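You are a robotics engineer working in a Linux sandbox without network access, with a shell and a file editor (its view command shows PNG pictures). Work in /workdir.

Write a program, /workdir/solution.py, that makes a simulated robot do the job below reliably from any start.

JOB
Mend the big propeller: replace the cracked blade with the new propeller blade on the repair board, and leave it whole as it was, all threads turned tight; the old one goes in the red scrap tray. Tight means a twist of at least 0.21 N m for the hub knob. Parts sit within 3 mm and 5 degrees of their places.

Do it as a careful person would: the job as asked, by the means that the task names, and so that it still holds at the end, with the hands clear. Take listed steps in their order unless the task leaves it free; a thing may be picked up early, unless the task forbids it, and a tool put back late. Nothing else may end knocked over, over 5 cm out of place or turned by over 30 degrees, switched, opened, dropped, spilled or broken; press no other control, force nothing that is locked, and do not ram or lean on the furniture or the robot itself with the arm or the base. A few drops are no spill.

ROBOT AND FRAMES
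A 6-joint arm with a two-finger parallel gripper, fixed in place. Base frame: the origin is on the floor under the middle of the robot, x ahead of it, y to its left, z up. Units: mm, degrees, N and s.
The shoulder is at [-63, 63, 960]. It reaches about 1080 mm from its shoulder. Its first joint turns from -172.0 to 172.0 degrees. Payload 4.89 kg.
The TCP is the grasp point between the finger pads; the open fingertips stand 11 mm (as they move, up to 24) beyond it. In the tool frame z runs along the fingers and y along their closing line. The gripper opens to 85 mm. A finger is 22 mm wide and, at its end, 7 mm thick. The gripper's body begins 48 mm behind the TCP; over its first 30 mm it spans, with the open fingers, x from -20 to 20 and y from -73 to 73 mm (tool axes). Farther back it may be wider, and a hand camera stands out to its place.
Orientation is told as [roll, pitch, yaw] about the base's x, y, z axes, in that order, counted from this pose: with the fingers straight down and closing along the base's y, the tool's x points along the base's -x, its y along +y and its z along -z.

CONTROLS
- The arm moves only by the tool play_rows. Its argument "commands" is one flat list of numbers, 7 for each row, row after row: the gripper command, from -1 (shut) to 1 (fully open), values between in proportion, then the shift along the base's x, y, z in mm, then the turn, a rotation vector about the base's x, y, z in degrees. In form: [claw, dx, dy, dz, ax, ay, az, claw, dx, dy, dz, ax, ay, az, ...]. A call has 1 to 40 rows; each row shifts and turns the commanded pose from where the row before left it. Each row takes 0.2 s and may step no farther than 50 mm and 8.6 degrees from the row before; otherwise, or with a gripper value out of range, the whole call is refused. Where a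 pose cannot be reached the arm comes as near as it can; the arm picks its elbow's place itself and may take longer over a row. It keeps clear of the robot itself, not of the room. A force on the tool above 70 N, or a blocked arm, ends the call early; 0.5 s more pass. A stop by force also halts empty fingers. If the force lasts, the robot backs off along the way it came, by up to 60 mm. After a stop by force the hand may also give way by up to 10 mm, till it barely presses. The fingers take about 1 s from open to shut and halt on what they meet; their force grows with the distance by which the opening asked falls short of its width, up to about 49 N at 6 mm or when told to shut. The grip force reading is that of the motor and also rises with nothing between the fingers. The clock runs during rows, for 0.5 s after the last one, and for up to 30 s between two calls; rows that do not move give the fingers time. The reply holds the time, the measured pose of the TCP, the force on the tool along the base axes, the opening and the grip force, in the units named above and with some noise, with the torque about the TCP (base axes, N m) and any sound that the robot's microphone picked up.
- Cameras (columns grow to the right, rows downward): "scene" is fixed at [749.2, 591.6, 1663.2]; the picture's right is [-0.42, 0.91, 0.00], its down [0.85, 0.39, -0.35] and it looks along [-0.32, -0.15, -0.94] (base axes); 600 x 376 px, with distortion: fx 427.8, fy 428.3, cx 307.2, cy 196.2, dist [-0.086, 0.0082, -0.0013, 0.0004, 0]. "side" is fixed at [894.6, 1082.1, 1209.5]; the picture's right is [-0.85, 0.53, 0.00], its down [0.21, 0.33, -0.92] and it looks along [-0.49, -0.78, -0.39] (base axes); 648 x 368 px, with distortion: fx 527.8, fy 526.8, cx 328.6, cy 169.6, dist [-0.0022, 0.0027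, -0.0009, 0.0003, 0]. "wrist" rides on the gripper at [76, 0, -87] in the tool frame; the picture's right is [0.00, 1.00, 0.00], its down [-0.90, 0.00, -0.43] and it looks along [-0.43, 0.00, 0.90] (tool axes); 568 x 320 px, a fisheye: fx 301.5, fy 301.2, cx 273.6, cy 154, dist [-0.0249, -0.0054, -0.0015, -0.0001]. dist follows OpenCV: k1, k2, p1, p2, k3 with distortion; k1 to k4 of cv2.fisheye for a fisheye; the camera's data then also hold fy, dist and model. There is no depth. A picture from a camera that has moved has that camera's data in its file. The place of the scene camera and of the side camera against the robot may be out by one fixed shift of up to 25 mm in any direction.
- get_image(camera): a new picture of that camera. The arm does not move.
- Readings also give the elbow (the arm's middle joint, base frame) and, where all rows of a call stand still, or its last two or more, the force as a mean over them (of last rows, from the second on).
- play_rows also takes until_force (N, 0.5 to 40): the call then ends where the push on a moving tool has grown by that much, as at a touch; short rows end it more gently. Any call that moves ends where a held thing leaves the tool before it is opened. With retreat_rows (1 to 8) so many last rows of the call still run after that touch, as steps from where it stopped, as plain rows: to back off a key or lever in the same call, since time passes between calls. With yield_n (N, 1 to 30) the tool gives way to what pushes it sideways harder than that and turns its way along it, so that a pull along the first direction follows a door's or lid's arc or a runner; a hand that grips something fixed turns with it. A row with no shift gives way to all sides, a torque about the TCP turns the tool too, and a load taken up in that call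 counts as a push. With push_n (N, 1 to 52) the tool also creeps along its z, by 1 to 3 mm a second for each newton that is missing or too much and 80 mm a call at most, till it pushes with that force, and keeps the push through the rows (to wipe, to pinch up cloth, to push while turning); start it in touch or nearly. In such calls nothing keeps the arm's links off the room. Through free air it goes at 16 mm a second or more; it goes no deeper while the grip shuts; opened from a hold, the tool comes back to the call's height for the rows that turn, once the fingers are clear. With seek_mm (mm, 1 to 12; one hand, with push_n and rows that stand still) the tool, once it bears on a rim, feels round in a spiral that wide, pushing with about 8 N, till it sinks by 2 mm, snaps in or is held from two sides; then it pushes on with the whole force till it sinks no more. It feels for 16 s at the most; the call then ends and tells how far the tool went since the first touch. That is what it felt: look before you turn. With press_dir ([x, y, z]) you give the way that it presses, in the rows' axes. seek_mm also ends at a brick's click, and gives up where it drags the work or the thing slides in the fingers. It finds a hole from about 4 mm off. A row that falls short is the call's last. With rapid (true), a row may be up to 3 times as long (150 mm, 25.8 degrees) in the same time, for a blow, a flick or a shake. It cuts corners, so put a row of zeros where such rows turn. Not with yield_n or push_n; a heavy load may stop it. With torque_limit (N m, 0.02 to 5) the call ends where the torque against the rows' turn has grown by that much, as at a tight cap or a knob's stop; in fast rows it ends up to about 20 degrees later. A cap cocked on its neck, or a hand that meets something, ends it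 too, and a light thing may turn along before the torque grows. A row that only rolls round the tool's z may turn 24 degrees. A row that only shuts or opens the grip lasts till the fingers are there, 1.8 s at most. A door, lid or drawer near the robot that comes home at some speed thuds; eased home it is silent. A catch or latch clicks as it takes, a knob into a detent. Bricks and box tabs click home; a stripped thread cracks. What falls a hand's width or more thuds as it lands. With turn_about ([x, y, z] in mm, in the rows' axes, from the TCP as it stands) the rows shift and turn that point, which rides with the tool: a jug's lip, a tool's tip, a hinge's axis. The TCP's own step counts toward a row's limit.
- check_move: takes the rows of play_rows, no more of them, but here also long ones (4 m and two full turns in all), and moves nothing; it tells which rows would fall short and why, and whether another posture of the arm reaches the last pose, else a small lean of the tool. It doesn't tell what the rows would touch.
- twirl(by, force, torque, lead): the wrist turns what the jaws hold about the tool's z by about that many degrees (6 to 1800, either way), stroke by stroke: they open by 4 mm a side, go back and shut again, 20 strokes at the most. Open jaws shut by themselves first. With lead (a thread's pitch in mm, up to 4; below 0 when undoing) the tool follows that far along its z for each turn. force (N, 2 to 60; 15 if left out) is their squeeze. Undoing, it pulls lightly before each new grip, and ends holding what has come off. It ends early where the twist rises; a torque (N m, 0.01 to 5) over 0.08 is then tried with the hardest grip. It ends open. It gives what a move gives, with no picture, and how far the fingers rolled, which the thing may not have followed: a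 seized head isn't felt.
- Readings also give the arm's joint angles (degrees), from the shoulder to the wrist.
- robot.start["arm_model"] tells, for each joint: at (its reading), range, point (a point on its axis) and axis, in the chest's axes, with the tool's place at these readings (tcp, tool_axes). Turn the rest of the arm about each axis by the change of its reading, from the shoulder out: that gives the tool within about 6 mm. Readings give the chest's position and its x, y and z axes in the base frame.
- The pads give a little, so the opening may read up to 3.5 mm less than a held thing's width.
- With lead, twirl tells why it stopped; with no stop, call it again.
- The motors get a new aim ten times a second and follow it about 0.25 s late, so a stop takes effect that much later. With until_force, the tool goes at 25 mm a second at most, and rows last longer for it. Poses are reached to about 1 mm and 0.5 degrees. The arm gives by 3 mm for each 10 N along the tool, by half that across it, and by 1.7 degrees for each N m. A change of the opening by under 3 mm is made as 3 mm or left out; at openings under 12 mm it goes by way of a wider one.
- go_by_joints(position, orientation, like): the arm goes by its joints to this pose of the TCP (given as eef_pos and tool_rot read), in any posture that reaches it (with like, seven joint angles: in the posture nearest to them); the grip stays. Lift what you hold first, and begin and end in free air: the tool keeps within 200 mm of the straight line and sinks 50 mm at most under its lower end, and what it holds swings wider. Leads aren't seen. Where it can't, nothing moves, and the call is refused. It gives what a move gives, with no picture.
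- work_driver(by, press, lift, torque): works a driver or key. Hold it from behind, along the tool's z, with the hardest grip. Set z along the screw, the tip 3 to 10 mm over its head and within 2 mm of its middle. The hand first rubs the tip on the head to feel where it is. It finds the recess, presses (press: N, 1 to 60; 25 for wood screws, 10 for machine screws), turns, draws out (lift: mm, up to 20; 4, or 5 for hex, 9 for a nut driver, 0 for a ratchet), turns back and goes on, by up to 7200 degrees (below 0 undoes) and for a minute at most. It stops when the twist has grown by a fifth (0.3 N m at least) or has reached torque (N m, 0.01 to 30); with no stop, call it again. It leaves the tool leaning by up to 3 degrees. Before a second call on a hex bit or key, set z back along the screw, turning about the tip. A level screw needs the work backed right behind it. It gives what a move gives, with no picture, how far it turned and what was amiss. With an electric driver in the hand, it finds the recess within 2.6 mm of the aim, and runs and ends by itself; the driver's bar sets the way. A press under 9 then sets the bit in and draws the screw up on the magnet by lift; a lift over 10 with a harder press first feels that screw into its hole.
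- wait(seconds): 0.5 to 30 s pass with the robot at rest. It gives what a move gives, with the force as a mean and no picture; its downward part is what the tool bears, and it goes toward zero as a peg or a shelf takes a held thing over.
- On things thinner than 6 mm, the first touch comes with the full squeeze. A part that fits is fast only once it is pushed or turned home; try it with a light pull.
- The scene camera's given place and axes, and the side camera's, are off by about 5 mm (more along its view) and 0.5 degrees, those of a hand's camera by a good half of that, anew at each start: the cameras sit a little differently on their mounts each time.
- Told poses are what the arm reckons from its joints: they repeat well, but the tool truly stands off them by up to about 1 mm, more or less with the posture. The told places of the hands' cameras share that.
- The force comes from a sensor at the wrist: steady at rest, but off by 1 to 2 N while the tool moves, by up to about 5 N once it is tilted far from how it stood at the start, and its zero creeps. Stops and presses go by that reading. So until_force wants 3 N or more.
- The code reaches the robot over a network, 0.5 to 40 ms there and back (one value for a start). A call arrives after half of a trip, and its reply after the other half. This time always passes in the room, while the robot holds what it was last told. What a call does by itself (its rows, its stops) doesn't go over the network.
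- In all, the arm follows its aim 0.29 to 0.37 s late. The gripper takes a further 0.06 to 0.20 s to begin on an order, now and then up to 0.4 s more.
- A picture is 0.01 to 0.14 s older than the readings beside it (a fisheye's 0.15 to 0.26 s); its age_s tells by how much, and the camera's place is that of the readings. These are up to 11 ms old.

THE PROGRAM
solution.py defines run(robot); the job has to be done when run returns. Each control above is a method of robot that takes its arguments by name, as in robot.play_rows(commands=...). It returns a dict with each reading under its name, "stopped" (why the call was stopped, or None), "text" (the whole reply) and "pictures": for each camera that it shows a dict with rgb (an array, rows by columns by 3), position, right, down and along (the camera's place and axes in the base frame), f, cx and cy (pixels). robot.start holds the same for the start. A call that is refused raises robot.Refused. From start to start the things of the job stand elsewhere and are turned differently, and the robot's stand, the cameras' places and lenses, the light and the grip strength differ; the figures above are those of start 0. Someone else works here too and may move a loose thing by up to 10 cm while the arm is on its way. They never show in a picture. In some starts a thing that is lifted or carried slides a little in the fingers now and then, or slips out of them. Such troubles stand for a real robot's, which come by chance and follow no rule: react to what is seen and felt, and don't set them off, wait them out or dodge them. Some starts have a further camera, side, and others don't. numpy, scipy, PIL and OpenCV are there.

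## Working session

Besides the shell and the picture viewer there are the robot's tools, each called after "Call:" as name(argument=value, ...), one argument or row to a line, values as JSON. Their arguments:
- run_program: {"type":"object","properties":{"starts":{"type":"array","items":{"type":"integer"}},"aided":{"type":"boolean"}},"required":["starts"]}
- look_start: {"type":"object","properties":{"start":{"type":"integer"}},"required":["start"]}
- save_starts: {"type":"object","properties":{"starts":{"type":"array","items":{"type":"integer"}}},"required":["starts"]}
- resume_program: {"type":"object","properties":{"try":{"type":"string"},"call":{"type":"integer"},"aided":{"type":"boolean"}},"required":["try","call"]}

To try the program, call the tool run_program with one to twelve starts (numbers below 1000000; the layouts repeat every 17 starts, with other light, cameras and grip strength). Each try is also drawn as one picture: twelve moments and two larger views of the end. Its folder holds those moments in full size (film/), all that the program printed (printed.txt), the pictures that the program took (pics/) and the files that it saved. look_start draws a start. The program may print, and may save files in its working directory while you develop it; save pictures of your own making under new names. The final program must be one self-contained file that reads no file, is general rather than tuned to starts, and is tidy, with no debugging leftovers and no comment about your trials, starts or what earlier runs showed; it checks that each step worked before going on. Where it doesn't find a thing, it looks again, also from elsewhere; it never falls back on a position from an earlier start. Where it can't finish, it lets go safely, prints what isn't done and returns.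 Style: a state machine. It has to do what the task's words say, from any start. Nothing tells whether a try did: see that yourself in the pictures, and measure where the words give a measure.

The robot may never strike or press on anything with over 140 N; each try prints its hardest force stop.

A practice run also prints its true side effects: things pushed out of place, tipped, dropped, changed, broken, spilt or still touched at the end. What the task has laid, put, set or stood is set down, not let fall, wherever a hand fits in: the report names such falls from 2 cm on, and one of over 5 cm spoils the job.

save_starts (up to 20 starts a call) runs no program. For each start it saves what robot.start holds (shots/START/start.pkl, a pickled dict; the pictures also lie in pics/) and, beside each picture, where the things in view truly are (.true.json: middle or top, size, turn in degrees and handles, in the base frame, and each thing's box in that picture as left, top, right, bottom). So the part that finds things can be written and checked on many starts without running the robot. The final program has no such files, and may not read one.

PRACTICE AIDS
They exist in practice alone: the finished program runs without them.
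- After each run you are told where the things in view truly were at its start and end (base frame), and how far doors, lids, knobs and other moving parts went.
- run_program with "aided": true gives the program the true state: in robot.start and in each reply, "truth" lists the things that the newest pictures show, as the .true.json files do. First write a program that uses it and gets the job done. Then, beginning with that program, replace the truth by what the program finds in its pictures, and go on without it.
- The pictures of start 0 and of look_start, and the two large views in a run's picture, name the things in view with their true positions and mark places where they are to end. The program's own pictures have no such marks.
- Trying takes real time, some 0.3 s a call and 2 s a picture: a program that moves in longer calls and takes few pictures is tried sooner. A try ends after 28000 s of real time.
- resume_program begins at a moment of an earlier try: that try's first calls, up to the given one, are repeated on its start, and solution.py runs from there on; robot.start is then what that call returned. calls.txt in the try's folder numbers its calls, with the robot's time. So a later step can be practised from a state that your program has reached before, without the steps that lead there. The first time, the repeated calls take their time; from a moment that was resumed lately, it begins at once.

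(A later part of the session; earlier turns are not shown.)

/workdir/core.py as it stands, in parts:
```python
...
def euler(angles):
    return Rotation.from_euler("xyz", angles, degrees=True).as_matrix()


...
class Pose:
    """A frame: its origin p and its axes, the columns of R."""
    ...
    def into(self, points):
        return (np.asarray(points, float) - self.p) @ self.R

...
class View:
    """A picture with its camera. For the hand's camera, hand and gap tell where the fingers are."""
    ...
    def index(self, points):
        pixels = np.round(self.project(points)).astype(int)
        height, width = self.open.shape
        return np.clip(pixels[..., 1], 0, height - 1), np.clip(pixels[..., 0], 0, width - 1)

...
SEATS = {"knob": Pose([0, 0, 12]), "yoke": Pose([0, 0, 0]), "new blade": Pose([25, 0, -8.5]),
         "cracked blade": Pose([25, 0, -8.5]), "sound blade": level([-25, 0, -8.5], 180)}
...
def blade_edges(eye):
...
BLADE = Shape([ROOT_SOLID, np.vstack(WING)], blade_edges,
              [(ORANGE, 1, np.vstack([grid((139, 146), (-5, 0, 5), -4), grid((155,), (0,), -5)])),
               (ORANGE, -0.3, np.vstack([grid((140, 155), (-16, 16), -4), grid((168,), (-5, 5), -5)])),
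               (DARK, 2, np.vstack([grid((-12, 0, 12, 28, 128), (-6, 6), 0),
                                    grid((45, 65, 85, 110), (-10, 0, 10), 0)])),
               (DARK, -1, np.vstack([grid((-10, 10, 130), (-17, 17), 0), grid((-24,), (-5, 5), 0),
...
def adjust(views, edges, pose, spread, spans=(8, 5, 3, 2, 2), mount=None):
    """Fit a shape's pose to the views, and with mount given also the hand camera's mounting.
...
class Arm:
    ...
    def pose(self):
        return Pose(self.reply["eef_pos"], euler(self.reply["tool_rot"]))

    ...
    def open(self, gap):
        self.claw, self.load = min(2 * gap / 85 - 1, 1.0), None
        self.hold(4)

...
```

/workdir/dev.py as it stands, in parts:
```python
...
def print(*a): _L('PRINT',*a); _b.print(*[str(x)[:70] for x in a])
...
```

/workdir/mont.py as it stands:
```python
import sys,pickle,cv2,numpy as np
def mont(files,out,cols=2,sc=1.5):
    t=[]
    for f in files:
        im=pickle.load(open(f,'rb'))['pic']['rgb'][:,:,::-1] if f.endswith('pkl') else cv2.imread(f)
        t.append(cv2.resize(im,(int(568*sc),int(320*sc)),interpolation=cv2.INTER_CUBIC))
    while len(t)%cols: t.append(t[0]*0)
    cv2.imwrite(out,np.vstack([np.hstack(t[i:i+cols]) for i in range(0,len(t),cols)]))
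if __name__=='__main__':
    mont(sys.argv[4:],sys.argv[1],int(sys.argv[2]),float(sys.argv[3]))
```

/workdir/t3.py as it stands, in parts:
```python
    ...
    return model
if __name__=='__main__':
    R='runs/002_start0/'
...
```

Call:
run_program(
  starts=[1,2,7,8,9,10,11,12],
  aided=true,
)

```text
start 1: the program ran to its end; ended at 730 s after 332 calls; force stops 0; side effects: none; picture: runs/015_start1/film.png
truly, at the start (base frame, mm): propeller blade middle [670.0, 567.0, 812.0], turned 135.0 degrees; propeller blade middle [532.0, 536.0, 778.0], turned -45.0 degrees; hub yoke middle [739.0, 499.0, 820.0], turned -45.0 degrees; hub knob middle [739.0, 499.0, 832.0], turned -45.0 degrees; cracked blade middle [808.0, 430.0, 812.0], turned -45.0 degrees; scrap top [781.0, 286.0, 766.0], turned -45.0 degrees
truly, at the end (base frame, mm): propeller blade middle [670.0, 568.0, 812.0], turned 134.0 degrees; propeller blade middle [807.0, 429.0, 812.0], turned -46.0 degrees; hub yoke middle [739.0, 499.0, 820.0], turned -45.0 degrees; hub knob middle [739.0, 499.0, 832.0], turned 153.0 degrees; cracked blade middle [782.0, 284.0, 772.0], turned -45.0 degrees; scrap top [781.0, 286.0, 766.0], turned -45.0 degrees; propeller stand middle [739.0, 499.0, 797.0], turned -45.0 degrees; repair board middle [696.0, 456.0, 767.0], turned -45.0 degrees; lock nut middle [822.0, 672.0, 877.0], turned -45.0 degrees; aisle side small motor middle [822.0, 672.0, 857.0], turned to 0.0 degrees (shut 0.0, open 360.0); aisle side propeller middle [806.0, 679.0, 870.0], turned -45.0 degrees; phone power button middle [811.0, 793.0, 853.0], slid to -0.0 (shut 0.0, open 1.0); phone middle [782.0, 816.0, 828.0], turned -48.0 degrees; marker sheet middle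 [745.0, 834.0, 753.0], its own corners [[592.0, 931.0, 753.0], [705.0, 657.0, 753.0], [899.0, 737.0, 753.0], [786.0, 1011.0, 754.0]], 100% lying open; red scrap tray middle [781.0, 286.0, 775.0], turned -45.0 degrees; phone stand middle [808.0, 839.0, 784.0], turned to 44.0 degrees (shut 0.0, open 44.0)
truly, parts that move: aisle side small motor turns from 0 (shut) to 360 (open) degrees: 0 at the start, 0 to 0 on the way, 0 at the end; outer small motor turns from 0 (shut) to 360 (open) degrees: -0 at the start, -0 to -0 on the way, -0 at the end; phone stand turns from 0 (shut) to 44 (open) degrees: 44 at the start, 44 to 44 on the way, 44 at the end; receiver search button slides from 0 (shut) to 1 (open) mm: -0 at the start, -0 to -0 on the way, -0 at the end; receiver band button slides from 0 (shut) to 1 (open) mm: -0 at the start, -0 to -0 on the way, -0 at the end; phone power button slides from 0 (shut) to 1 (open) mm: -0 at the start, -0 to -0 on the way, -0 at the end; battery strap turns from 0 (shut) to 150 (open) degrees: -0 at the start, -0 to -0 on the way, -0 at the end; aisle side heavy motor turns from 0 (shut) to 360 (open) degrees: 0 at the start, 0 to 0 on the way, 0 at the end
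The propeller is mended.

start 2: the program ran to its end; ended at 745 s after 337 calls; force stops 0; side effects: none; picture: runs/015_start2/film.png
truly, at the start (base frame, mm): propeller blade middle [634.0, 603.0, 812.0], turned 135.0 degrees; propeller blade middle [496.0, 571.0, 778.0], turned -45.0 degrees; hub yoke middle [703.0, 534.0, 820.0], turned -45.0 degrees; hub knob middle [703.0, 534.0, 832.0], turned -45.0 degrees; cracked blade middle [772.0, 465.0, 812.0], turned -45.0 degrees; scrap top [746.0, 322.0, 766.0], turned -45.0 degrees; red scrap tray middle [746.0, 322.0, 775.0], turned -45.0 degrees; repair board middle [661.0, 492.0, 767.0], turned -45.0 degrees
truly, at the end (base frame, mm): propeller blade middle [635.0, 603.0, 812.0], turned 135.0 degrees; propeller blade middle [772.0, 465.0, 812.0], turned -45.0 degrees; hub yoke middle [703.0, 533.0, 820.0], turned -45.0 degrees; hub knob middle [703.0, 534.0, 832.0], turned -110.0 degrees; cracked blade middle [748.0, 321.0, 772.0], turned -45.0 degrees; scrap top [746.0, 322.0, 766.0], turned -45.0 degrees; propeller stand middle [703.0, 534.0, 797.0], turned -45.0 degrees; repair board middle [661.0, 492.0, 767.0], turned -45.0 degrees; lock nut middle [786.0, 708.0, 877.0], turned -45.0 degrees; aisle side small motor middle [786.0, 708.0, 857.0], turned to 0.0 degrees (shut 0.0, open 360.0); aisle side propeller middle [771.0, 715.0, 870.0], turned -45.0 degrees; phone power button middle [775.0, 829.0, 853.0], slid to -0.0 (shut 0.0, open 1.0); phone middle [747.0, 852.0, 828.0], turned -48.0 degrees; red scrap tray middle [746.0, 322.0, 775.0], turned -45.0 degrees; marker sheet middle [710.0, 870.0, 753.0], its own corners [[556.0, 967.0, 753.0], [669.0, 692.0,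 753.0], [863.0, 773.0, 753.0], [750.0, 1047.0, 754.0]], 100% lying open; phone stand middle [772.0, 875.0, 784.0], turned to 44.0 degrees (shut 0.0, open 44.0)
truly, parts that move: aisle side small motor turns from 0 (shut) to 360 (open) degrees: 0 at the start, 0 to 0 on the way, 0 at the end; outer small motor turns from 0 (shut) to 360 (open) degrees: -0 at the start, -0 to -0 on the way, -0 at the end; battery strap turns from 0 (shut) to 150 (open) degrees: -0 at the start, -0 to -0 on the way, -0 at the end; phone stand turns from 0 (shut) to 44 (open) degrees: 44 at the start, 44 to 44 on the way, 44 at the end; phone power button slides from 0 (shut) to 1 (open) mm: -0 at the start, -0 to -0 on the way, -0 at the end; aisle side heavy motor turns from 0 (shut) to 360 (open) degrees: 0 at the start, 0 to 0 on the way, 0 at the end; receiver record button slides from 0 (shut) to 1 (open) mm: -0 at the start, -0 to -0 on the way, -0 at the end; receiver search button slides from 0 (shut) to 1 (open) mm: -0 at the start, -0 to -0 on the way, -0 at the end
unscrew_knob: the part slipped out of the fingers
The propeller is mended.

start 7: the program ran to its end; ended at 719 s after 348 calls; force stops 0; side effects: none; picture: runs/015_start7/film.png
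truly, at the start (base frame, mm): propeller blade middle [564.0, 674.0, 812.0], turned 135.0 degrees; propeller blade middle [426.0, 642.0, 778.0], turned -45.0 degrees; hub yoke middle [633.0, 605.0, 820.0], turned -45.0 degrees; hub knob middle [633.0, 605.0, 832.0], turned -45.0 degrees; cracked blade middle [702.0, 536.0, 812.0], turned -45.0 degrees; scrap top [675.0, 393.0, 766.0], turned -45.0 degrees
truly, at the end (base frame, mm): propeller blade middle [564.0, 674.0, 812.0], turned 135.0 degrees; propeller blade middle [701.0, 536.0, 812.0], turned -46.0 degrees; hub yoke middle [633.0, 605.0, 820.0], turned -45.0 degrees; hub knob middle [633.0, 605.0, 832.0], turned -146.0 degrees; cracked blade middle [677.0, 391.0, 772.0], turned -45.0 degrees; scrap top [675.0, 393.0, 766.0], turned -45.0 degrees; propeller stand middle [633.0, 605.0, 797.0], turned -45.0 degrees; repair board middle [590.0, 562.0, 767.0], turned -45.0 degrees; lock nut middle [715.0, 779.0, 877.0], turned -45.0 degrees; aisle side small motor middle [715.0, 779.0, 857.0], turned to 0.0 degrees (shut 0.0, open 360.0); aisle side propeller middle [700.0, 786.0, 870.0], turned -45.0 degrees; phone power button middle [704.0, 899.0, 853.0], slid to -0.0 (shut 0.0, open 1.0); phone middle [676.0, 922.0, 828.0], turned -48.0 degrees; marker sheet middle [639.0, 940.0, 753.0], its own corners [[485.0, 1037.0, 753.0], [599.0, 763.0, 753.0], [793.0, 843.0, 753.0], [679.0, 1118.0, 754.0]], 100% lying open; red scrap tray middle [675.0, 393.0, 775.0], turned -45.0 degrees; phone stand middle [702.0, 946.0, 784.0], turned to 44.0 degrees (shut 0.0, open 44.0)
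truly, parts that move: aisle side small motor turns from 0 (shut) to 360 (open) degrees: 0 at the start, 0 to 0 on the way, 0 at the end; outer small motor turns from 0 (shut) to 360 (open) degrees: -0 at the start, -0 to -0 on the way, -0 at the end; battery strap turns from 0 (shut) to 150 (open) degrees: -0 at the start, -0 to -0 on the way, -0 at the end; phone stand turns from 0 (shut) to 44 (open) degrees: 44 at the start, 44 to 44 on the way, 44 at the end; receiver search button slides from 0 (shut) to 1 (open) mm: -0 at the start, -0 to -0 on the way, -0 at the end; receiver band button slides from 0 (shut) to 1 (open) mm: -0 at the start, -0 to -0 on the way, -0 at the end; phone power button slides from 0 (shut) to 1 (open) mm: -0 at the start, -0 to -0 on the way, -0 at the end; aisle side heavy motor turns from 0 (shut) to 360 (open) degrees: 0 at the start, 0 to 0 on the way, 0 at the end
fit_knob: the part slipped out of the fingers
The propeller is mended.

start 8: the program ran to its end; ended at 694 s after 329 calls; force stops 0; side effects: none; picture: runs/015_start8/film.png
truly, at the start (base frame, mm): propeller blade middle [670.0, 567.0, 812.0], turned 135.0 degrees; propeller blade middle [532.0, 536.0, 778.0], turned -45.0 degrees; hub yoke middle [739.0, 499.0, 820.0], turned -45.0 degrees; hub knob middle [739.0, 499.0, 832.0], turned -45.0 degrees; cracked blade middle [808.0, 430.0, 812.0], turned -45.0 degrees; scrap top [781.0, 286.0, 766.0], turned -45.0 degrees; repair board middle [697.0, 456.0, 767.0], turned -45.0 degrees; propeller stand middle [739.0, 499.0, 797.0], turned -45.0 degrees; red scrap tray middle [781.0, 286.0, 775.0], turned -45.0 degrees
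truly, at the end (base frame, mm): propeller blade middle [670.0, 567.0, 812.0], turned 135.0 degrees; propeller blade middle [805.0, 428.0, 812.0], turned -47.0 degrees; hub yoke middle [739.0, 498.0, 820.0], turned -45.0 degrees; hub knob middle [739.0, 498.0, 832.0], turned -144.0 degrees; cracked blade middle [782.0, 285.0, 772.0], turned -45.0 degrees; scrap top [781.0, 286.0, 766.0], turned -45.0 degrees; propeller stand middle [739.0, 498.0, 797.0], turned -45.0 degrees; repair board middle [696.0, 456.0, 767.0], turned -45.0 degrees; lock nut middle [822.0, 672.0, 877.0], turned -45.0 degrees; aisle side small motor middle [822.0, 672.0, 857.0], turned to 0.0 degrees (shut 0.0, open 360.0); aisle side propeller middle [806.0, 679.0, 870.0], turned -45.0 degrees; phone power button middle [811.0, 793.0, 853.0], slid to -0.0 (shut 0.0, open 1.0); phone middle [782.0, 816.0, 828.0], turned -48.0 degrees; red scrap tray middle [781.0, 286.0, 775.0], turned -45.0 degrees; marker sheet middle [745.0, 834.0, 753.0], its own corners [[592.0, 931.0, 753.0], [705.0, 657.0, 753.0], [899.0, 737.0, 753.0], [786.0, 1011.0, 754.0]], 100% lying open; phone stand middle [808.0, 839.0, 784.0], turned to 44.0 degrees (shut 0.0, open 44.0)
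truly, parts that move: aisle side small motor turns from 0 (shut) to 360 (open) degrees: 0 at the start, 0 to 0 on the way, 0 at the end; outer small motor turns from 0 (shut) to 360 (open) degrees: -0 at the start, -0 to -0 on the way, -0 at the end; battery strap turns from 0 (shut) to 150 (open) degrees: -0 at the start, -0 to -0 on the way, -0 at the end; phone stand turns from 0 (shut) to 44 (open) degrees: 44 at the start, 44 to 44 on the way, 44 at the end; phone power button slides from 0 (shut) to 1 (open) mm: -0 at the start, -0 to -0 on the way, -0 at the end; aisle side heavy motor turns from 0 (shut) to 360 (open) degrees: 0 at the start, 0 to 0 on the way, 0 at the end; receiver record button slides from 0 (shut) to 1 (open) mm: -0 at the start, -0 to -0 on the way, -0 at the end; inner whip aerial turns from 0 (shut) to 75 (open) degrees: -0 at the start, -0 to -0 on the way, -0 at the end
The propeller is mended.

start 9: the program ran to its end; ended at 805 s after 444 calls; force stops 0; side effects: none; picture: runs/015_start9/film.png
truly, at the start (base frame, mm): propeller blade middle [635.0, 603.0, 812.0], turned 135.0 degrees; propeller blade middle [497.0, 571.0, 778.0], turned -45.0 degrees; hub yoke middle [704.0, 534.0, 820.0], turned -45.0 degrees; hub knob middle [704.0, 534.0, 832.0], turned -45.0 degrees; cracked blade middle [773.0, 465.0, 812.0], turned -45.0 degrees; scrap top [746.0, 322.0, 766.0], turned -45.0 degrees; propeller nut middle [291.0, 923.0, 907.0], turned -45.0 degrees; aisle side heavy motor middle [291.0, 923.0, 860.0], turned to 0.0 degrees (shut 0.0, open 360.0)
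truly, at the end (base frame, mm): propeller blade middle [635.0, 603.0, 812.0], turned 135.0 degrees; propeller blade middle [771.0, 464.0, 812.0], turned -45.0 degrees; hub yoke middle [703.0, 534.0, 820.0], turned -45.0 degrees; hub knob middle [703.0, 534.0, 832.0], turned -150.0 degrees; cracked blade middle [748.0, 320.0, 772.0], turned -45.0 degrees; scrap top [746.0, 322.0, 766.0], turned -45.0 degrees; propeller stand middle [703.0, 534.0, 797.0], turned -45.0 degrees; repair board middle [661.0, 491.0, 767.0], turned -45.0 degrees; lock nut middle [787.0, 708.0, 877.0], turned -45.0 degrees; aisle side small motor middle [787.0, 708.0, 857.0], turned to 0.0 degrees (shut 0.0, open 360.0); aisle side propeller middle [771.0, 715.0, 870.0], turned -45.0 degrees; phone power button middle [775.0, 828.0, 853.0], slid to -0.0 (shut 0.0, open 1.0); phone middle [747.0, 851.0, 828.0], turned -48.0 degrees; red scrap tray middle [746.0, 322.0, 775.0], turned -45.0 degrees; marker sheet middle [710.0, 869.0, 753.0], its own corners [[556.0, 966.0, 753.0], [670.0, 692.0, 753.0], [864.0, 772.0, 753.0], [750.0, 1047.0, 754.0]], 100% lying open; phone stand middle [773.0, 875.0, 784.0], turned to 44.0 degrees (shut 0.0, open 44.0)
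truly, parts that move: aisle side heavy motor turns from 0 (shut) to 360 (open) degrees: 0 at the start, 0 to 0 on the way, 0 at the end; aisle side small motor turns from 0 (shut) to 360 (open) degrees: 0 at the start, 0 to 0 on the way, 0 at the end; outer small motor turns from 0 (shut) to 360 (open) degrees: -0 at the start, -0 to -0 on the way, -0 at the end; battery strap turns from 0 (shut) to 150 (open) degrees: -0 at the start, -0 to -0 on the way, -0 at the end; phone stand turns from 0 (shut) to 44 (open) degrees: 44 at the start, 44 to 44 on the way, 44 at the end; phone power button slides from 0 (shut) to 1 (open) mm: -0 at the start, -0 to -0 on the way, -0 at the end; receiver search button slides from 0 (shut) to 1 (open) mm: -0 at the start, -0 to -0 on the way, -0 at the end
survey: the hub does not show clearly
survey: the hub does not show clearly
survey: the hub does not show clearly
survey: the hub does not show clearly
The propeller is mended.

start 10: the program ran to its end; ended at 716 s after 328 calls; force stops 0; side effects: none; picture: runs/015_start10/film.png
truly, at the start (base frame, mm): propeller blade middle [705.0, 603.0, 812.0], turned 135.0 degrees; propeller blade middle [567.0, 571.0, 778.0], turned -45.0 degrees; hub yoke middle [774.0, 534.0, 820.0], turned -45.0 degrees; hub knob middle [774.0, 534.0, 832.0], turned -45.0 degrees; cracked blade middle [843.0, 465.0, 812.0], turned -45.0 degrees; scrap top [817.0, 322.0, 766.0], turned -45.0 degrees
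truly, at the end (base frame, mm): propeller blade middle [706.0, 603.0, 812.0], turned 135.0 degrees; propeller blade middle [842.0, 465.0, 812.0], turned -46.0 degrees; hub yoke middle [774.0, 533.0, 820.0], turned -45.0 degrees; hub knob middle [774.0, 534.0, 832.0], turned -150.0 degrees; cracked blade middle [819.0, 320.0, 772.0], turned -45.0 degrees; scrap top [817.0, 322.0, 766.0], turned -45.0 degrees; propeller stand middle [774.0, 534.0, 797.0], turned -45.0 degrees; repair board middle [732.0, 492.0, 767.0], turned -45.0 degrees; lock nut middle [857.0, 708.0, 877.0], turned -45.0 degrees; aisle side small motor middle [857.0, 708.0, 857.0], turned to 0.0 degrees (shut 0.0, open 360.0); aisle side propeller middle [841.0, 715.0, 870.0], turned -45.0 degrees; phone power button middle [846.0, 829.0, 853.0], slid to -0.0 (shut 0.0, open 1.0); phone middle [817.0, 852.0, 828.0], turned -48.0 degrees; red scrap tray middle [817.0, 322.0, 775.0], turned -45.0 degrees; marker sheet middle [780.0, 870.0, 753.0], its own corners [[626.0, 967.0, 753.0], [740.0, 692.0, 753.0], [934.0, 773.0, 753.0], [821.0, 1047.0, 754.0]], 100% lying open; phone stand middle [843.0, 875.0, 784.0], turned to 44.0 degrees (shut 0.0, open 44.0)
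truly, parts that move: aisle side small motor turns from 0 (shut) to 360 (open) degrees: 0 at the start, 0 to 0 on the way, 0 at the end; outer small motor turns from 0 (shut) to 360 (open) degrees: -0 at the start, -0 to -0 on the way, -0 at the end; battery strap turns from 0 (shut) to 150 (open) degrees: -0 at the start, -0 to -0 on the way, -0 at the end; inner whip aerial turns from 0 (shut) to 75 (open) degrees: -0 at the start, -0 to -0 on the way, -0 at the end; receiver band button slides from 0 (shut) to 1 (open) mm: -0 at the start, -0 to -0 on the way, -0 at the end; phone power button slides from 0 (shut) to 1 (open) mm: -0 at the start, -0 to -0 on the way, -0 at the end; aisle side heavy motor turns from 0 (shut) to 360 (open) degrees: 0 at the start, 0 to 0 on the way, 0 at the end; receiver record button slides from 0 (shut) to 1 (open) mm: -0 at the start, -0 to -0 on the way, -0 at the end
The propeller is mended.

start 11: the program ran to its end; ended at 728 s after 341 calls; force stops 0; side effects: none; picture: runs/015_start11/film.png
truly, at the start (base frame, mm): propeller blade middle [635.0, 532.0, 812.0], turned 135.0 degrees; propeller blade middle [497.0, 500.0, 778.0], turned -45.0 degrees; hub yoke middle [704.0, 463.0, 820.0], turned -45.0 degrees; hub knob middle [704.0, 463.0, 832.0], turned -45.0 degrees; cracked blade middle [773.0, 394.0, 812.0], turned -45.0 degrees; scrap top [746.0, 251.0, 766.0], turned -45.0 degrees; repair board middle [661.0, 421.0, 767.0], turned -45.0 degrees; propeller stand middle [704.0, 463.0, 797.0], turned -45.0 degrees
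truly, at the end (base frame, mm): propeller blade middle [635.0, 532.0, 812.0], turned 135.0 degrees; propeller blade middle [772.0, 394.0, 812.0], turned -45.0 degrees; hub yoke middle [704.0, 463.0, 820.0], turned -45.0 degrees; hub knob middle [703.0, 463.0, 832.0], turned -135.0 degrees; cracked blade middle [748.0, 250.0, 772.0], turned -45.0 degrees; scrap top [746.0, 251.0, 766.0], turned -45.0 degrees; propeller stand middle [703.0, 463.0, 797.0], turned -45.0 degrees; repair board middle [661.0, 421.0, 767.0], turned -45.0 degrees; lock nut middle [787.0, 637.0, 877.0], turned -45.0 degrees; aisle side small motor middle [787.0, 637.0, 857.0], turned to 0.0 degrees (shut 0.0, open 360.0); aisle side propeller middle [771.0, 644.0, 870.0], turned -45.0 degrees; phone power button middle [775.0, 758.0, 853.0], slid to -0.0 (shut 0.0, open 1.0); phone middle [747.0, 781.0, 828.0], turned -48.0 degrees; red scrap tray middle [746.0, 251.0, 775.0], turned -45.0 degrees; marker sheet middle [710.0, 799.0, 753.0], its own corners [[556.0, 896.0, 753.0], [670.0, 621.0, 753.0], [864.0, 702.0, 753.0], [750.0, 976.0, 754.0]], 100% lying open; phone stand middle [773.0, 804.0, 784.0], turned to 44.0 degrees (shut 0.0, open 44.0)
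truly, parts that move: aisle side small motor turns from 0 (shut) to 360 (open) degrees: 0 at the start, 0 to 0 on the way, 0 at the end; outer small motor turns from 0 (shut) to 360 (open) degrees: -0 at the start, -0 to -0 on the way, -0 at the end; receiver power button slides from 0 (shut) to 1 (open) mm: -0 at the start, -0 to -0 on the way, -0 at the end; receiver search button slides from 0 (shut) to 1 (open) mm: -0 at the start, -0 to -0 on the way, -0 at the end; receiver band button slides from 0 (shut) to 1 (open) mm: -0 at the start, -0 to -0 on the way, -0 at the end; phone power button slides from 0 (shut) to 1 (open) mm: -0 at the start, -0 to -0 on the way, -0 at the end; aisle side heavy motor turns from 0 (shut) to 360 (open) degrees: 0 at the start, 0 to 0 on the way, 0 at the end; receiver record button slides from 0 (shut) to 1 (open) mm: -0 at the start, -0 to -0 on the way, -0 at the end
The propeller is mended.

start 12: the program ran to its end; ended at 712 s after 336 calls; force stops 0; side effects: none; picture: runs/015_start12/film.png
truly, at the start (base frame, mm): propeller blade middle [635.0, 674.0, 812.0], turned 135.0 degrees; propeller blade middle [497.0, 642.0, 778.0], turned -45.0 degrees; hub yoke middle [704.0, 605.0, 820.0], turned -45.0 degrees; hub knob middle [704.0, 605.0, 832.0], turned -45.0 degrees; cracked blade middle [773.0, 536.0, 812.0], turned -45.0 degrees; scrap top [746.0, 392.0, 766.0], turned -45.0 degrees
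truly, at the end (base frame, mm): propeller blade middle [635.0, 674.0, 812.0], turned 134.0 degrees; propeller blade middle [771.0, 535.0, 812.0], turned -45.0 degrees; hub yoke middle [703.0, 604.0, 820.0], turned -45.0 degrees; hub knob middle [703.0, 605.0, 832.0], turned 91.0 degrees; cracked blade middle [748.0, 390.0, 772.0], turned -45.0 degrees; scrap top [746.0, 392.0, 766.0], turned -45.0 degrees; propeller stand middle [703.0, 605.0, 797.0], turned -45.0 degrees; repair board middle [661.0, 562.0, 767.0], turned -45.0 degrees; lock nut middle [787.0, 778.0, 877.0], turned -45.0 degrees; aisle side small motor middle [787.0, 778.0, 857.0], turned to 0.0 degrees (shut 0.0, open 360.0); aisle side propeller middle [771.0, 785.0, 870.0], turned -45.0 degrees; phone power button middle [775.0, 899.0, 853.0], slid to -0.0 (shut 0.0, open 1.0); phone middle [747.0, 922.0, 828.0], turned -48.0 degrees; red scrap tray middle [746.0, 392.0, 775.0], turned -45.0 degrees; marker sheet middle [710.0, 940.0, 753.0], its own corners [[556.0, 1037.0, 753.0], [670.0, 763.0, 753.0], [864.0, 843.0, 753.0], [750.0, 1117.0, 754.0]], 100% lying open; phone stand middle [773.0, 945.0, 784.0], turned to 44.0 degrees (shut 0.0, open 44.0)
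truly, parts that move: aisle side small motor turns from 0 (shut) to 360 (open) degrees: 0 at the start, 0 to 0 on the way, 0 at the end; outer small motor turns from 0 (shut) to 360 (open) degrees: -0 at the start, -0 to -0 on the way, -0 at the end; battery strap turns from 0 (shut) to 150 (open) degrees: -0 at the start, -0 to -0 on the way, -0 at the end; phone stand turns from 0 (shut) to 44 (open) degrees: 44 at the start, 44 to 44 on the way, 44 at the end; receiver power button slides from 0 (shut) to 1 (open) mm: -0 at the start, -0 to -0 on the way, -0 at the end; receiver search button slides from 0 (shut) to 1 (open) mm: -0 at the start, -0 to -0 on the way, -0 at the end; phone power button slides from 0 (shut) to 1 (open) mm: -0 at the start, -0 to -0 on the way, -0 at the end; aisle side heavy motor turns from 0 (shut) to 360 (open) degrees: 0 at the start, 0 to 0 on the way, 0 at the end
unscrew_knob: the part slipped out of the fingers
The propeller is mended.
```

```bash
cd /workdir; for d in runs/015_*; do echo $d; grep -E "STOP|PRINT|SOUND|False|END|Error" $d/log.txt | cut -c1-150; done
```

```text
runs/015_start1
 712.1 #316 PRINT The propeller is mended.
 720.6 #324 END new blade [-0.9 -0.3 -1. ] [179.4   5.7  -0.9]
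 729.7 #332 END 'sound blade'
runs/015_start10
 698.6 #311 PRINT The propeller is mended.
 707.0 #320 END new blade [-0.7 -0.4 -1.2] [-178.9    6.3   -0.5]
 715.7 #328 END 'sound blade'
runs/015_start11
 710.0 #325 PRINT The propeller is mended.
 718.7 #333 END new blade [ 0.7 -1.1 -1.6] [-0.  -0.  -0.3]
 728.0 #341 END 'sound blade'
runs/015_start12
 251.1 #68 STOP stopped in row 4: the held thing left the tool; the commanded pose is now the measured one [662.7, 563.4, 866.7]
 252.7 #68 PRINT unscrew_knob: the part slipped out of the fingers
 264.9 #78   hub False [0.56] [703.5 604.8 820.8|0.0 0.0 -45.0]
 694.9 #320 PRINT The propeller is mended.
 703.0 #328 END new blade [-0.8 -1.  -0.6] [-179.7    6.2   -0.4]
 711.7 #336 END 'sound blade'
runs/015_start2
 258.3 #69 STOP stopped in row 31: the held thing left the tool; the commanded pose is now the measured on [659.1, 488.0, 802.7]
 265.1 #69 PRINT unscrew_knob: the part slipped out of the fingers
 273.0 #79   hub False [0.56] [703.5 534.0 820.4|0.0 0.0 -45.1]
 727.0 #321 PRINT The propeller is mended.
 736.0 #329 END new blade [-0.2 -0.8 -1.9] [-180.     5.7   -0.5]
 745.3 #337 END 'sound blade'
runs/015_start7
 469.0 #264 STOP stopped in row 5: the held thing left the tool; the commanded pose is now the measured one [585.4, 556.9, 806.4]
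 470.6 #264 PRINT fit_knob: the part slipped out of the fingers
 701.1 #332 PRINT The propeller is mended.
 710.0 #340 END new blade [ 0.5 -0.7 -0.4] [-0.   0.  -0.5]
 718.9 #348 END 'sound blade'
runs/015_start8
 677.2 #313 PRINT The propeller is mended.
 685.2 #321 END new blade [-1.  -2.4 -0.7] [179.5   6.5  -1.8]
 694.0 #329 END 'sound blade'
runs/015_start9
  26.9 #29 PRINT survey: the hub does not show clearly
  54.8 #59 PRINT survey: the hub does not show clearly
  82.4 #89 PRINT survey: the hub does not show clearly
 109.1 #119 PRINT survey: the hub does not show clearly
 788.1 #428 PRINT The propeller is mended.
 796.5 #436 END new blade [-0.6 -0.9 -1.5] [179.2   6.3  -0.3]
 805.0 #444 END 'sound blade'
```

```bash
cd /workdir && head -24 runs/015_start9/log.txt | cut -c1-150; cat > t6.py <<'EOF'
import sys,glob,pickle,numpy as np
from core import *
def load(f):
    d=pickle.load(open(f,'rb')); hand=Pose(d['eef'],euler(d['rot']))
    return d,View(d['pic'],d['mount'],hand,d['gap'])
if __name__=='__main__':
  for run in sys.argv[1:]:
    log=open(run+'/log.txt').read().split('\n')
    n0=[int(l.split()[1][1:]) for l in log if 'let go new blade' in l][-1]
    times={int(l.split()[0]):float(l.split()[1]) for l in open(run+'/calls.txt')}
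    fs=sorted(glob.glob(run+'/i*.pkl')); hub0=Pose(*pickle.load(open([f for f in fs if int(f[-7:-4])>38][0],'rb'))['hub'])
    out=[]
    for f in fs:
        n=int(f[-7:-4])
        if n<n0: continue
        d,v=load(f)
        if d['held'] or d['hub'] is None: continue
        hub=Pose(*d['hub']); res=[]
        for name in ('new blade','sound blade'):
            seat=hub@SEATS[name]
            ed=lambda eye:[(c,p[p[:,0]>25],t[p[:,0]>25]) for c,p,t in blade_edges(eye)]
            tip=v.index(seat.out([[150,0,-4]]))
            if not v.open[tip][0] or np.linalg.norm(seat.into(v.pose.p)[:2]-[80,0])>150: res.append('-'); continue
            s,p,_=adjust([v],ed,seat,[1,0.2,0.1,0,0,2])
            res.append('%.1f'%(seat.into(p.out(BLADE.middle))[1]) if s>0.5 else '?')
        if res!=['-','-']: out.append('%d:%s/%s'%(times[n],*res))
    print(run[5:],' '.join(out))
EOF
python3 t6.py runs/015_start*; grep -E "inspect new|let go new|touch|grip new" runs/015_start8/log.txt | cut -c1-150 | sed -n 4,14p
```

```text
   0.0 #0 == survey
   0.0 #0   spot [(0.98, [714.5 547.6 820.6|0.0 0.0 135.7]), (0.97, [715.5 544.2 836.9|0.0 0.0 135.6])]
   0.0 #0   spot []
   5.5 #4   spot [(1.0, [704.4 526.3 823.1|0.0 0.0 135.1]), (0.8, [715.0 535.8 803.3|0.0 0.0 135.2])]
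  12.3 #13   marks 0.090
  12.3 #13   mount [0.98] [-0.5  -0.17 -0.09  0.04  0.22  0.33] [703.3 527.9 827.2|0.0 0.0 -44.9]
  26.9 #29 PRINT survey: the hub does not show clearly
  28.4 #30 == survey
  28.4 #30   spot [(0.98, [714.5 547.6 820.6|0.0 0.0 135.7]), (0.97, [715.5 544.2 836.9|0.0 0.0 135.6])]
  28.4 #30   spot []
  32.7 #34   spot [(1.0, [703.7 526.1 823.2|0.0 0.0 134.7]), (0.67, [741.3 564.9 747.4|0.0 0.0 140.9])]
  39.5 #43   marks 0.088
  39.5 #43   mount [0.99] [-0.12 -0.02 -1.1   0.07  0.24  0.26] [702.7 527.9 828.1|0.0 0.0 -44.9]
  54.8 #59 PRINT survey: the hub does not show clearly
  56.2 #60 == survey
  56.2 #60   spot [(0.98, [714.5 547.6 820.6|0.0 0.0 135.7]), (0.97, [715.5 544.2 836.9|0.0 0.0 135.6])]
  56.2 #60   spot []
  61.3 #64   spot [(1.0, [702.1 527.5 823.6|0.0 0.0 134.9]), (0.67, [736.4 560.0 757.2|0.0 0.0 139.7])]
  68.1 #73   marks 0.086
  68.1 #73   mount [0.99] [-0.01 -0.03 -1.6   0.05  0.21  0.31] [702.6 527.4 828.8|0.0 0.0 -44.9]
  82.4 #89 PRINT survey: the hub does not show clearly
  83.8 #90 == survey
  83.8 #90   spot [(0.98, [714.5 547.6 820.6|0.0 0.0 135.7]), (0.97, [715.5 544.2 836.9|0.0 0.0 135.6])]
  83.8 #90   spot []
015_start1 426:-0.1/- 431:0.1/- 443:0.1/- 475:0.1/-0.2 482:0.1/- 683:-0.6/-0.5 698:-1.1/- 707:-1.0/- 716:-0.6/- 720:-0.6/- 725:-/-0.4 729:-/-0.8
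015_start10 414:-0.1/- 418:-0.1/- 430:-0.1/- 462:-0.1/-0.3 468:-0.1/- 670:-0.4/-0.7 685:-0.5/- 693:-0.6/- 702:-0.6/- 707:-0.4/- 711:-/-0.8 715:-/-0.8
015_start11 417:0.1/- 421:-0.0/- 433:0.0/- 477:0.1/-0.7 681:-0.8/-0.3 696:-1.4/- 705:-1.3/- 714:-1.3/- 718:?/- 723:-/-0.3 728:-/-0.6
015_start12 416:-0.2/- 420:0.0/- 432:-0.2/- 463:0.0/-1.2 667:-0.6/-0.7 682:-1.2/- 690:-1.2/- 698:-0.8/- 703:-0.8/- 707:-/-0.5 711:-/-0.6
015_start2 432:-0.1/- 437:0.1/- 449:0.0/- 483:0.3/-0.4 506:-0.0/- 698:-1.0/-0.0 713:-1.2/- 722:-1.2/- 731:-1.0/- 736:-0.7/- 740:-/0.1 745:-/-0.1
015_start7 398:-0.3/- 402:-0.2/- 414:0.0/- 444:-0.2/-0.1 490:-0.4/- 673:-0.8/-0.1 687:-0.9/- 695:-1.0/- 706:-0.8/- 710:-0.7/- 714:-/-0.2 718:-/-0.6
015_start8 401:0.5/- 405:0.5/- 416:0.4/- 447:0.6/-0.7 453:0.5/- 650:-2.3/-0.3 664:-2.9/- 672:-2.7/- 681:-2.4/- 685:-2.4/- 689:-/-0.3 694:-/-0.5
015_start9 514:-0.2/- 518:0.1/- 529:0.1/- 560:-0.1/-0.1 566:0.1/- 761:-0.8/0.1 775:-1.2/- 783:-1.1/- 792:-0.9/- 796:-0.6/- 801:-/0.1 805:-/-0.1
 298.1 #110     touch at [650.0 410.9 787.6|0.2 0.0 -45.2] goal z 771.9 [-0.2, 0.0, 0.7]
 338.0 #145     touch at [730.6 337.3 794.0|0.0 -1.3 -45.1] goal z 777.5 [-0.2, -0.2, 1.7]
 360.3 #167   inspect new blade True 0.84 0.83 [480.9 586.9 777.1|-0.0 -0.0 -45.8] err [ 0.5 -0.1 -0.9] yaw -46 tilt 0
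 379.3 #187   grip new blade [0.67] [0.5 -0.0 -21.8|0.0 0.4 -0.0] err [ 0.3 -0.4 -1.8] yaw -46 tilt 0
 388.7 #193   grip new blade [0.93] [0.7 -0.2 -21.9|0.0 1.0 -0.0] err [-0.3 -0.3 -2.3] yaw -45 tilt 0
 394.4 #195     touch at [756.3 481.8 833.0|0.0 -0.9 -44.8] goal z 828.8 [0.4, -0.7, 0.9]
 394.4 #195   let go new blade [756.0 481.0 812.1|0.0 0.0 -45.0] hand [756.3 481.8 833.0|0.0 -0.9 -44.8]
 405.4 #205   inspect new blade True 0.61 0.6 [756.2 481.2 811.3|-0.0 -0.0 -44.7] err [-0.3  0.2 -0.7] yaw -45 tilt 0
 440.5 #237     touch at [738.4 498.4 841.1|0.1 -0.1 -44.9] goal z 835.4 [0.2, 0.0, 0.5]
 482.8 #279     touch at [738.8 498.2 854.6|-0.1 -0.1 -44.9] goal z 848.9 [-0.7, 0.3, 0.4]
 660.2 #297     touch at [738.6 497.8 863.4|0.0 -0.1 -45.1] goal z 853.5 [0.0, 0.1, 1.3]
```

```bash
cd /workdir && ls runs/015_start9/i0[0-3]*.pkl | tr '\n' ' '; python3 mont.py v/a.png 3 0.75 $(ls runs/015_start9/i0[0-3]*.pkl | sed -n 2,7p)
```

```text
runs/015_start9/i004.pkl runs/015_start9/i009.pkl runs/015_start9/i013.pkl runs/015_start9/i017.pkl runs/015_start9/i021.pkl runs/015_start9/i025.pkl runs/015_start9/i029.pkl runs/015_start9/i034.pkl runs/015_start9/i039.pkl 
```

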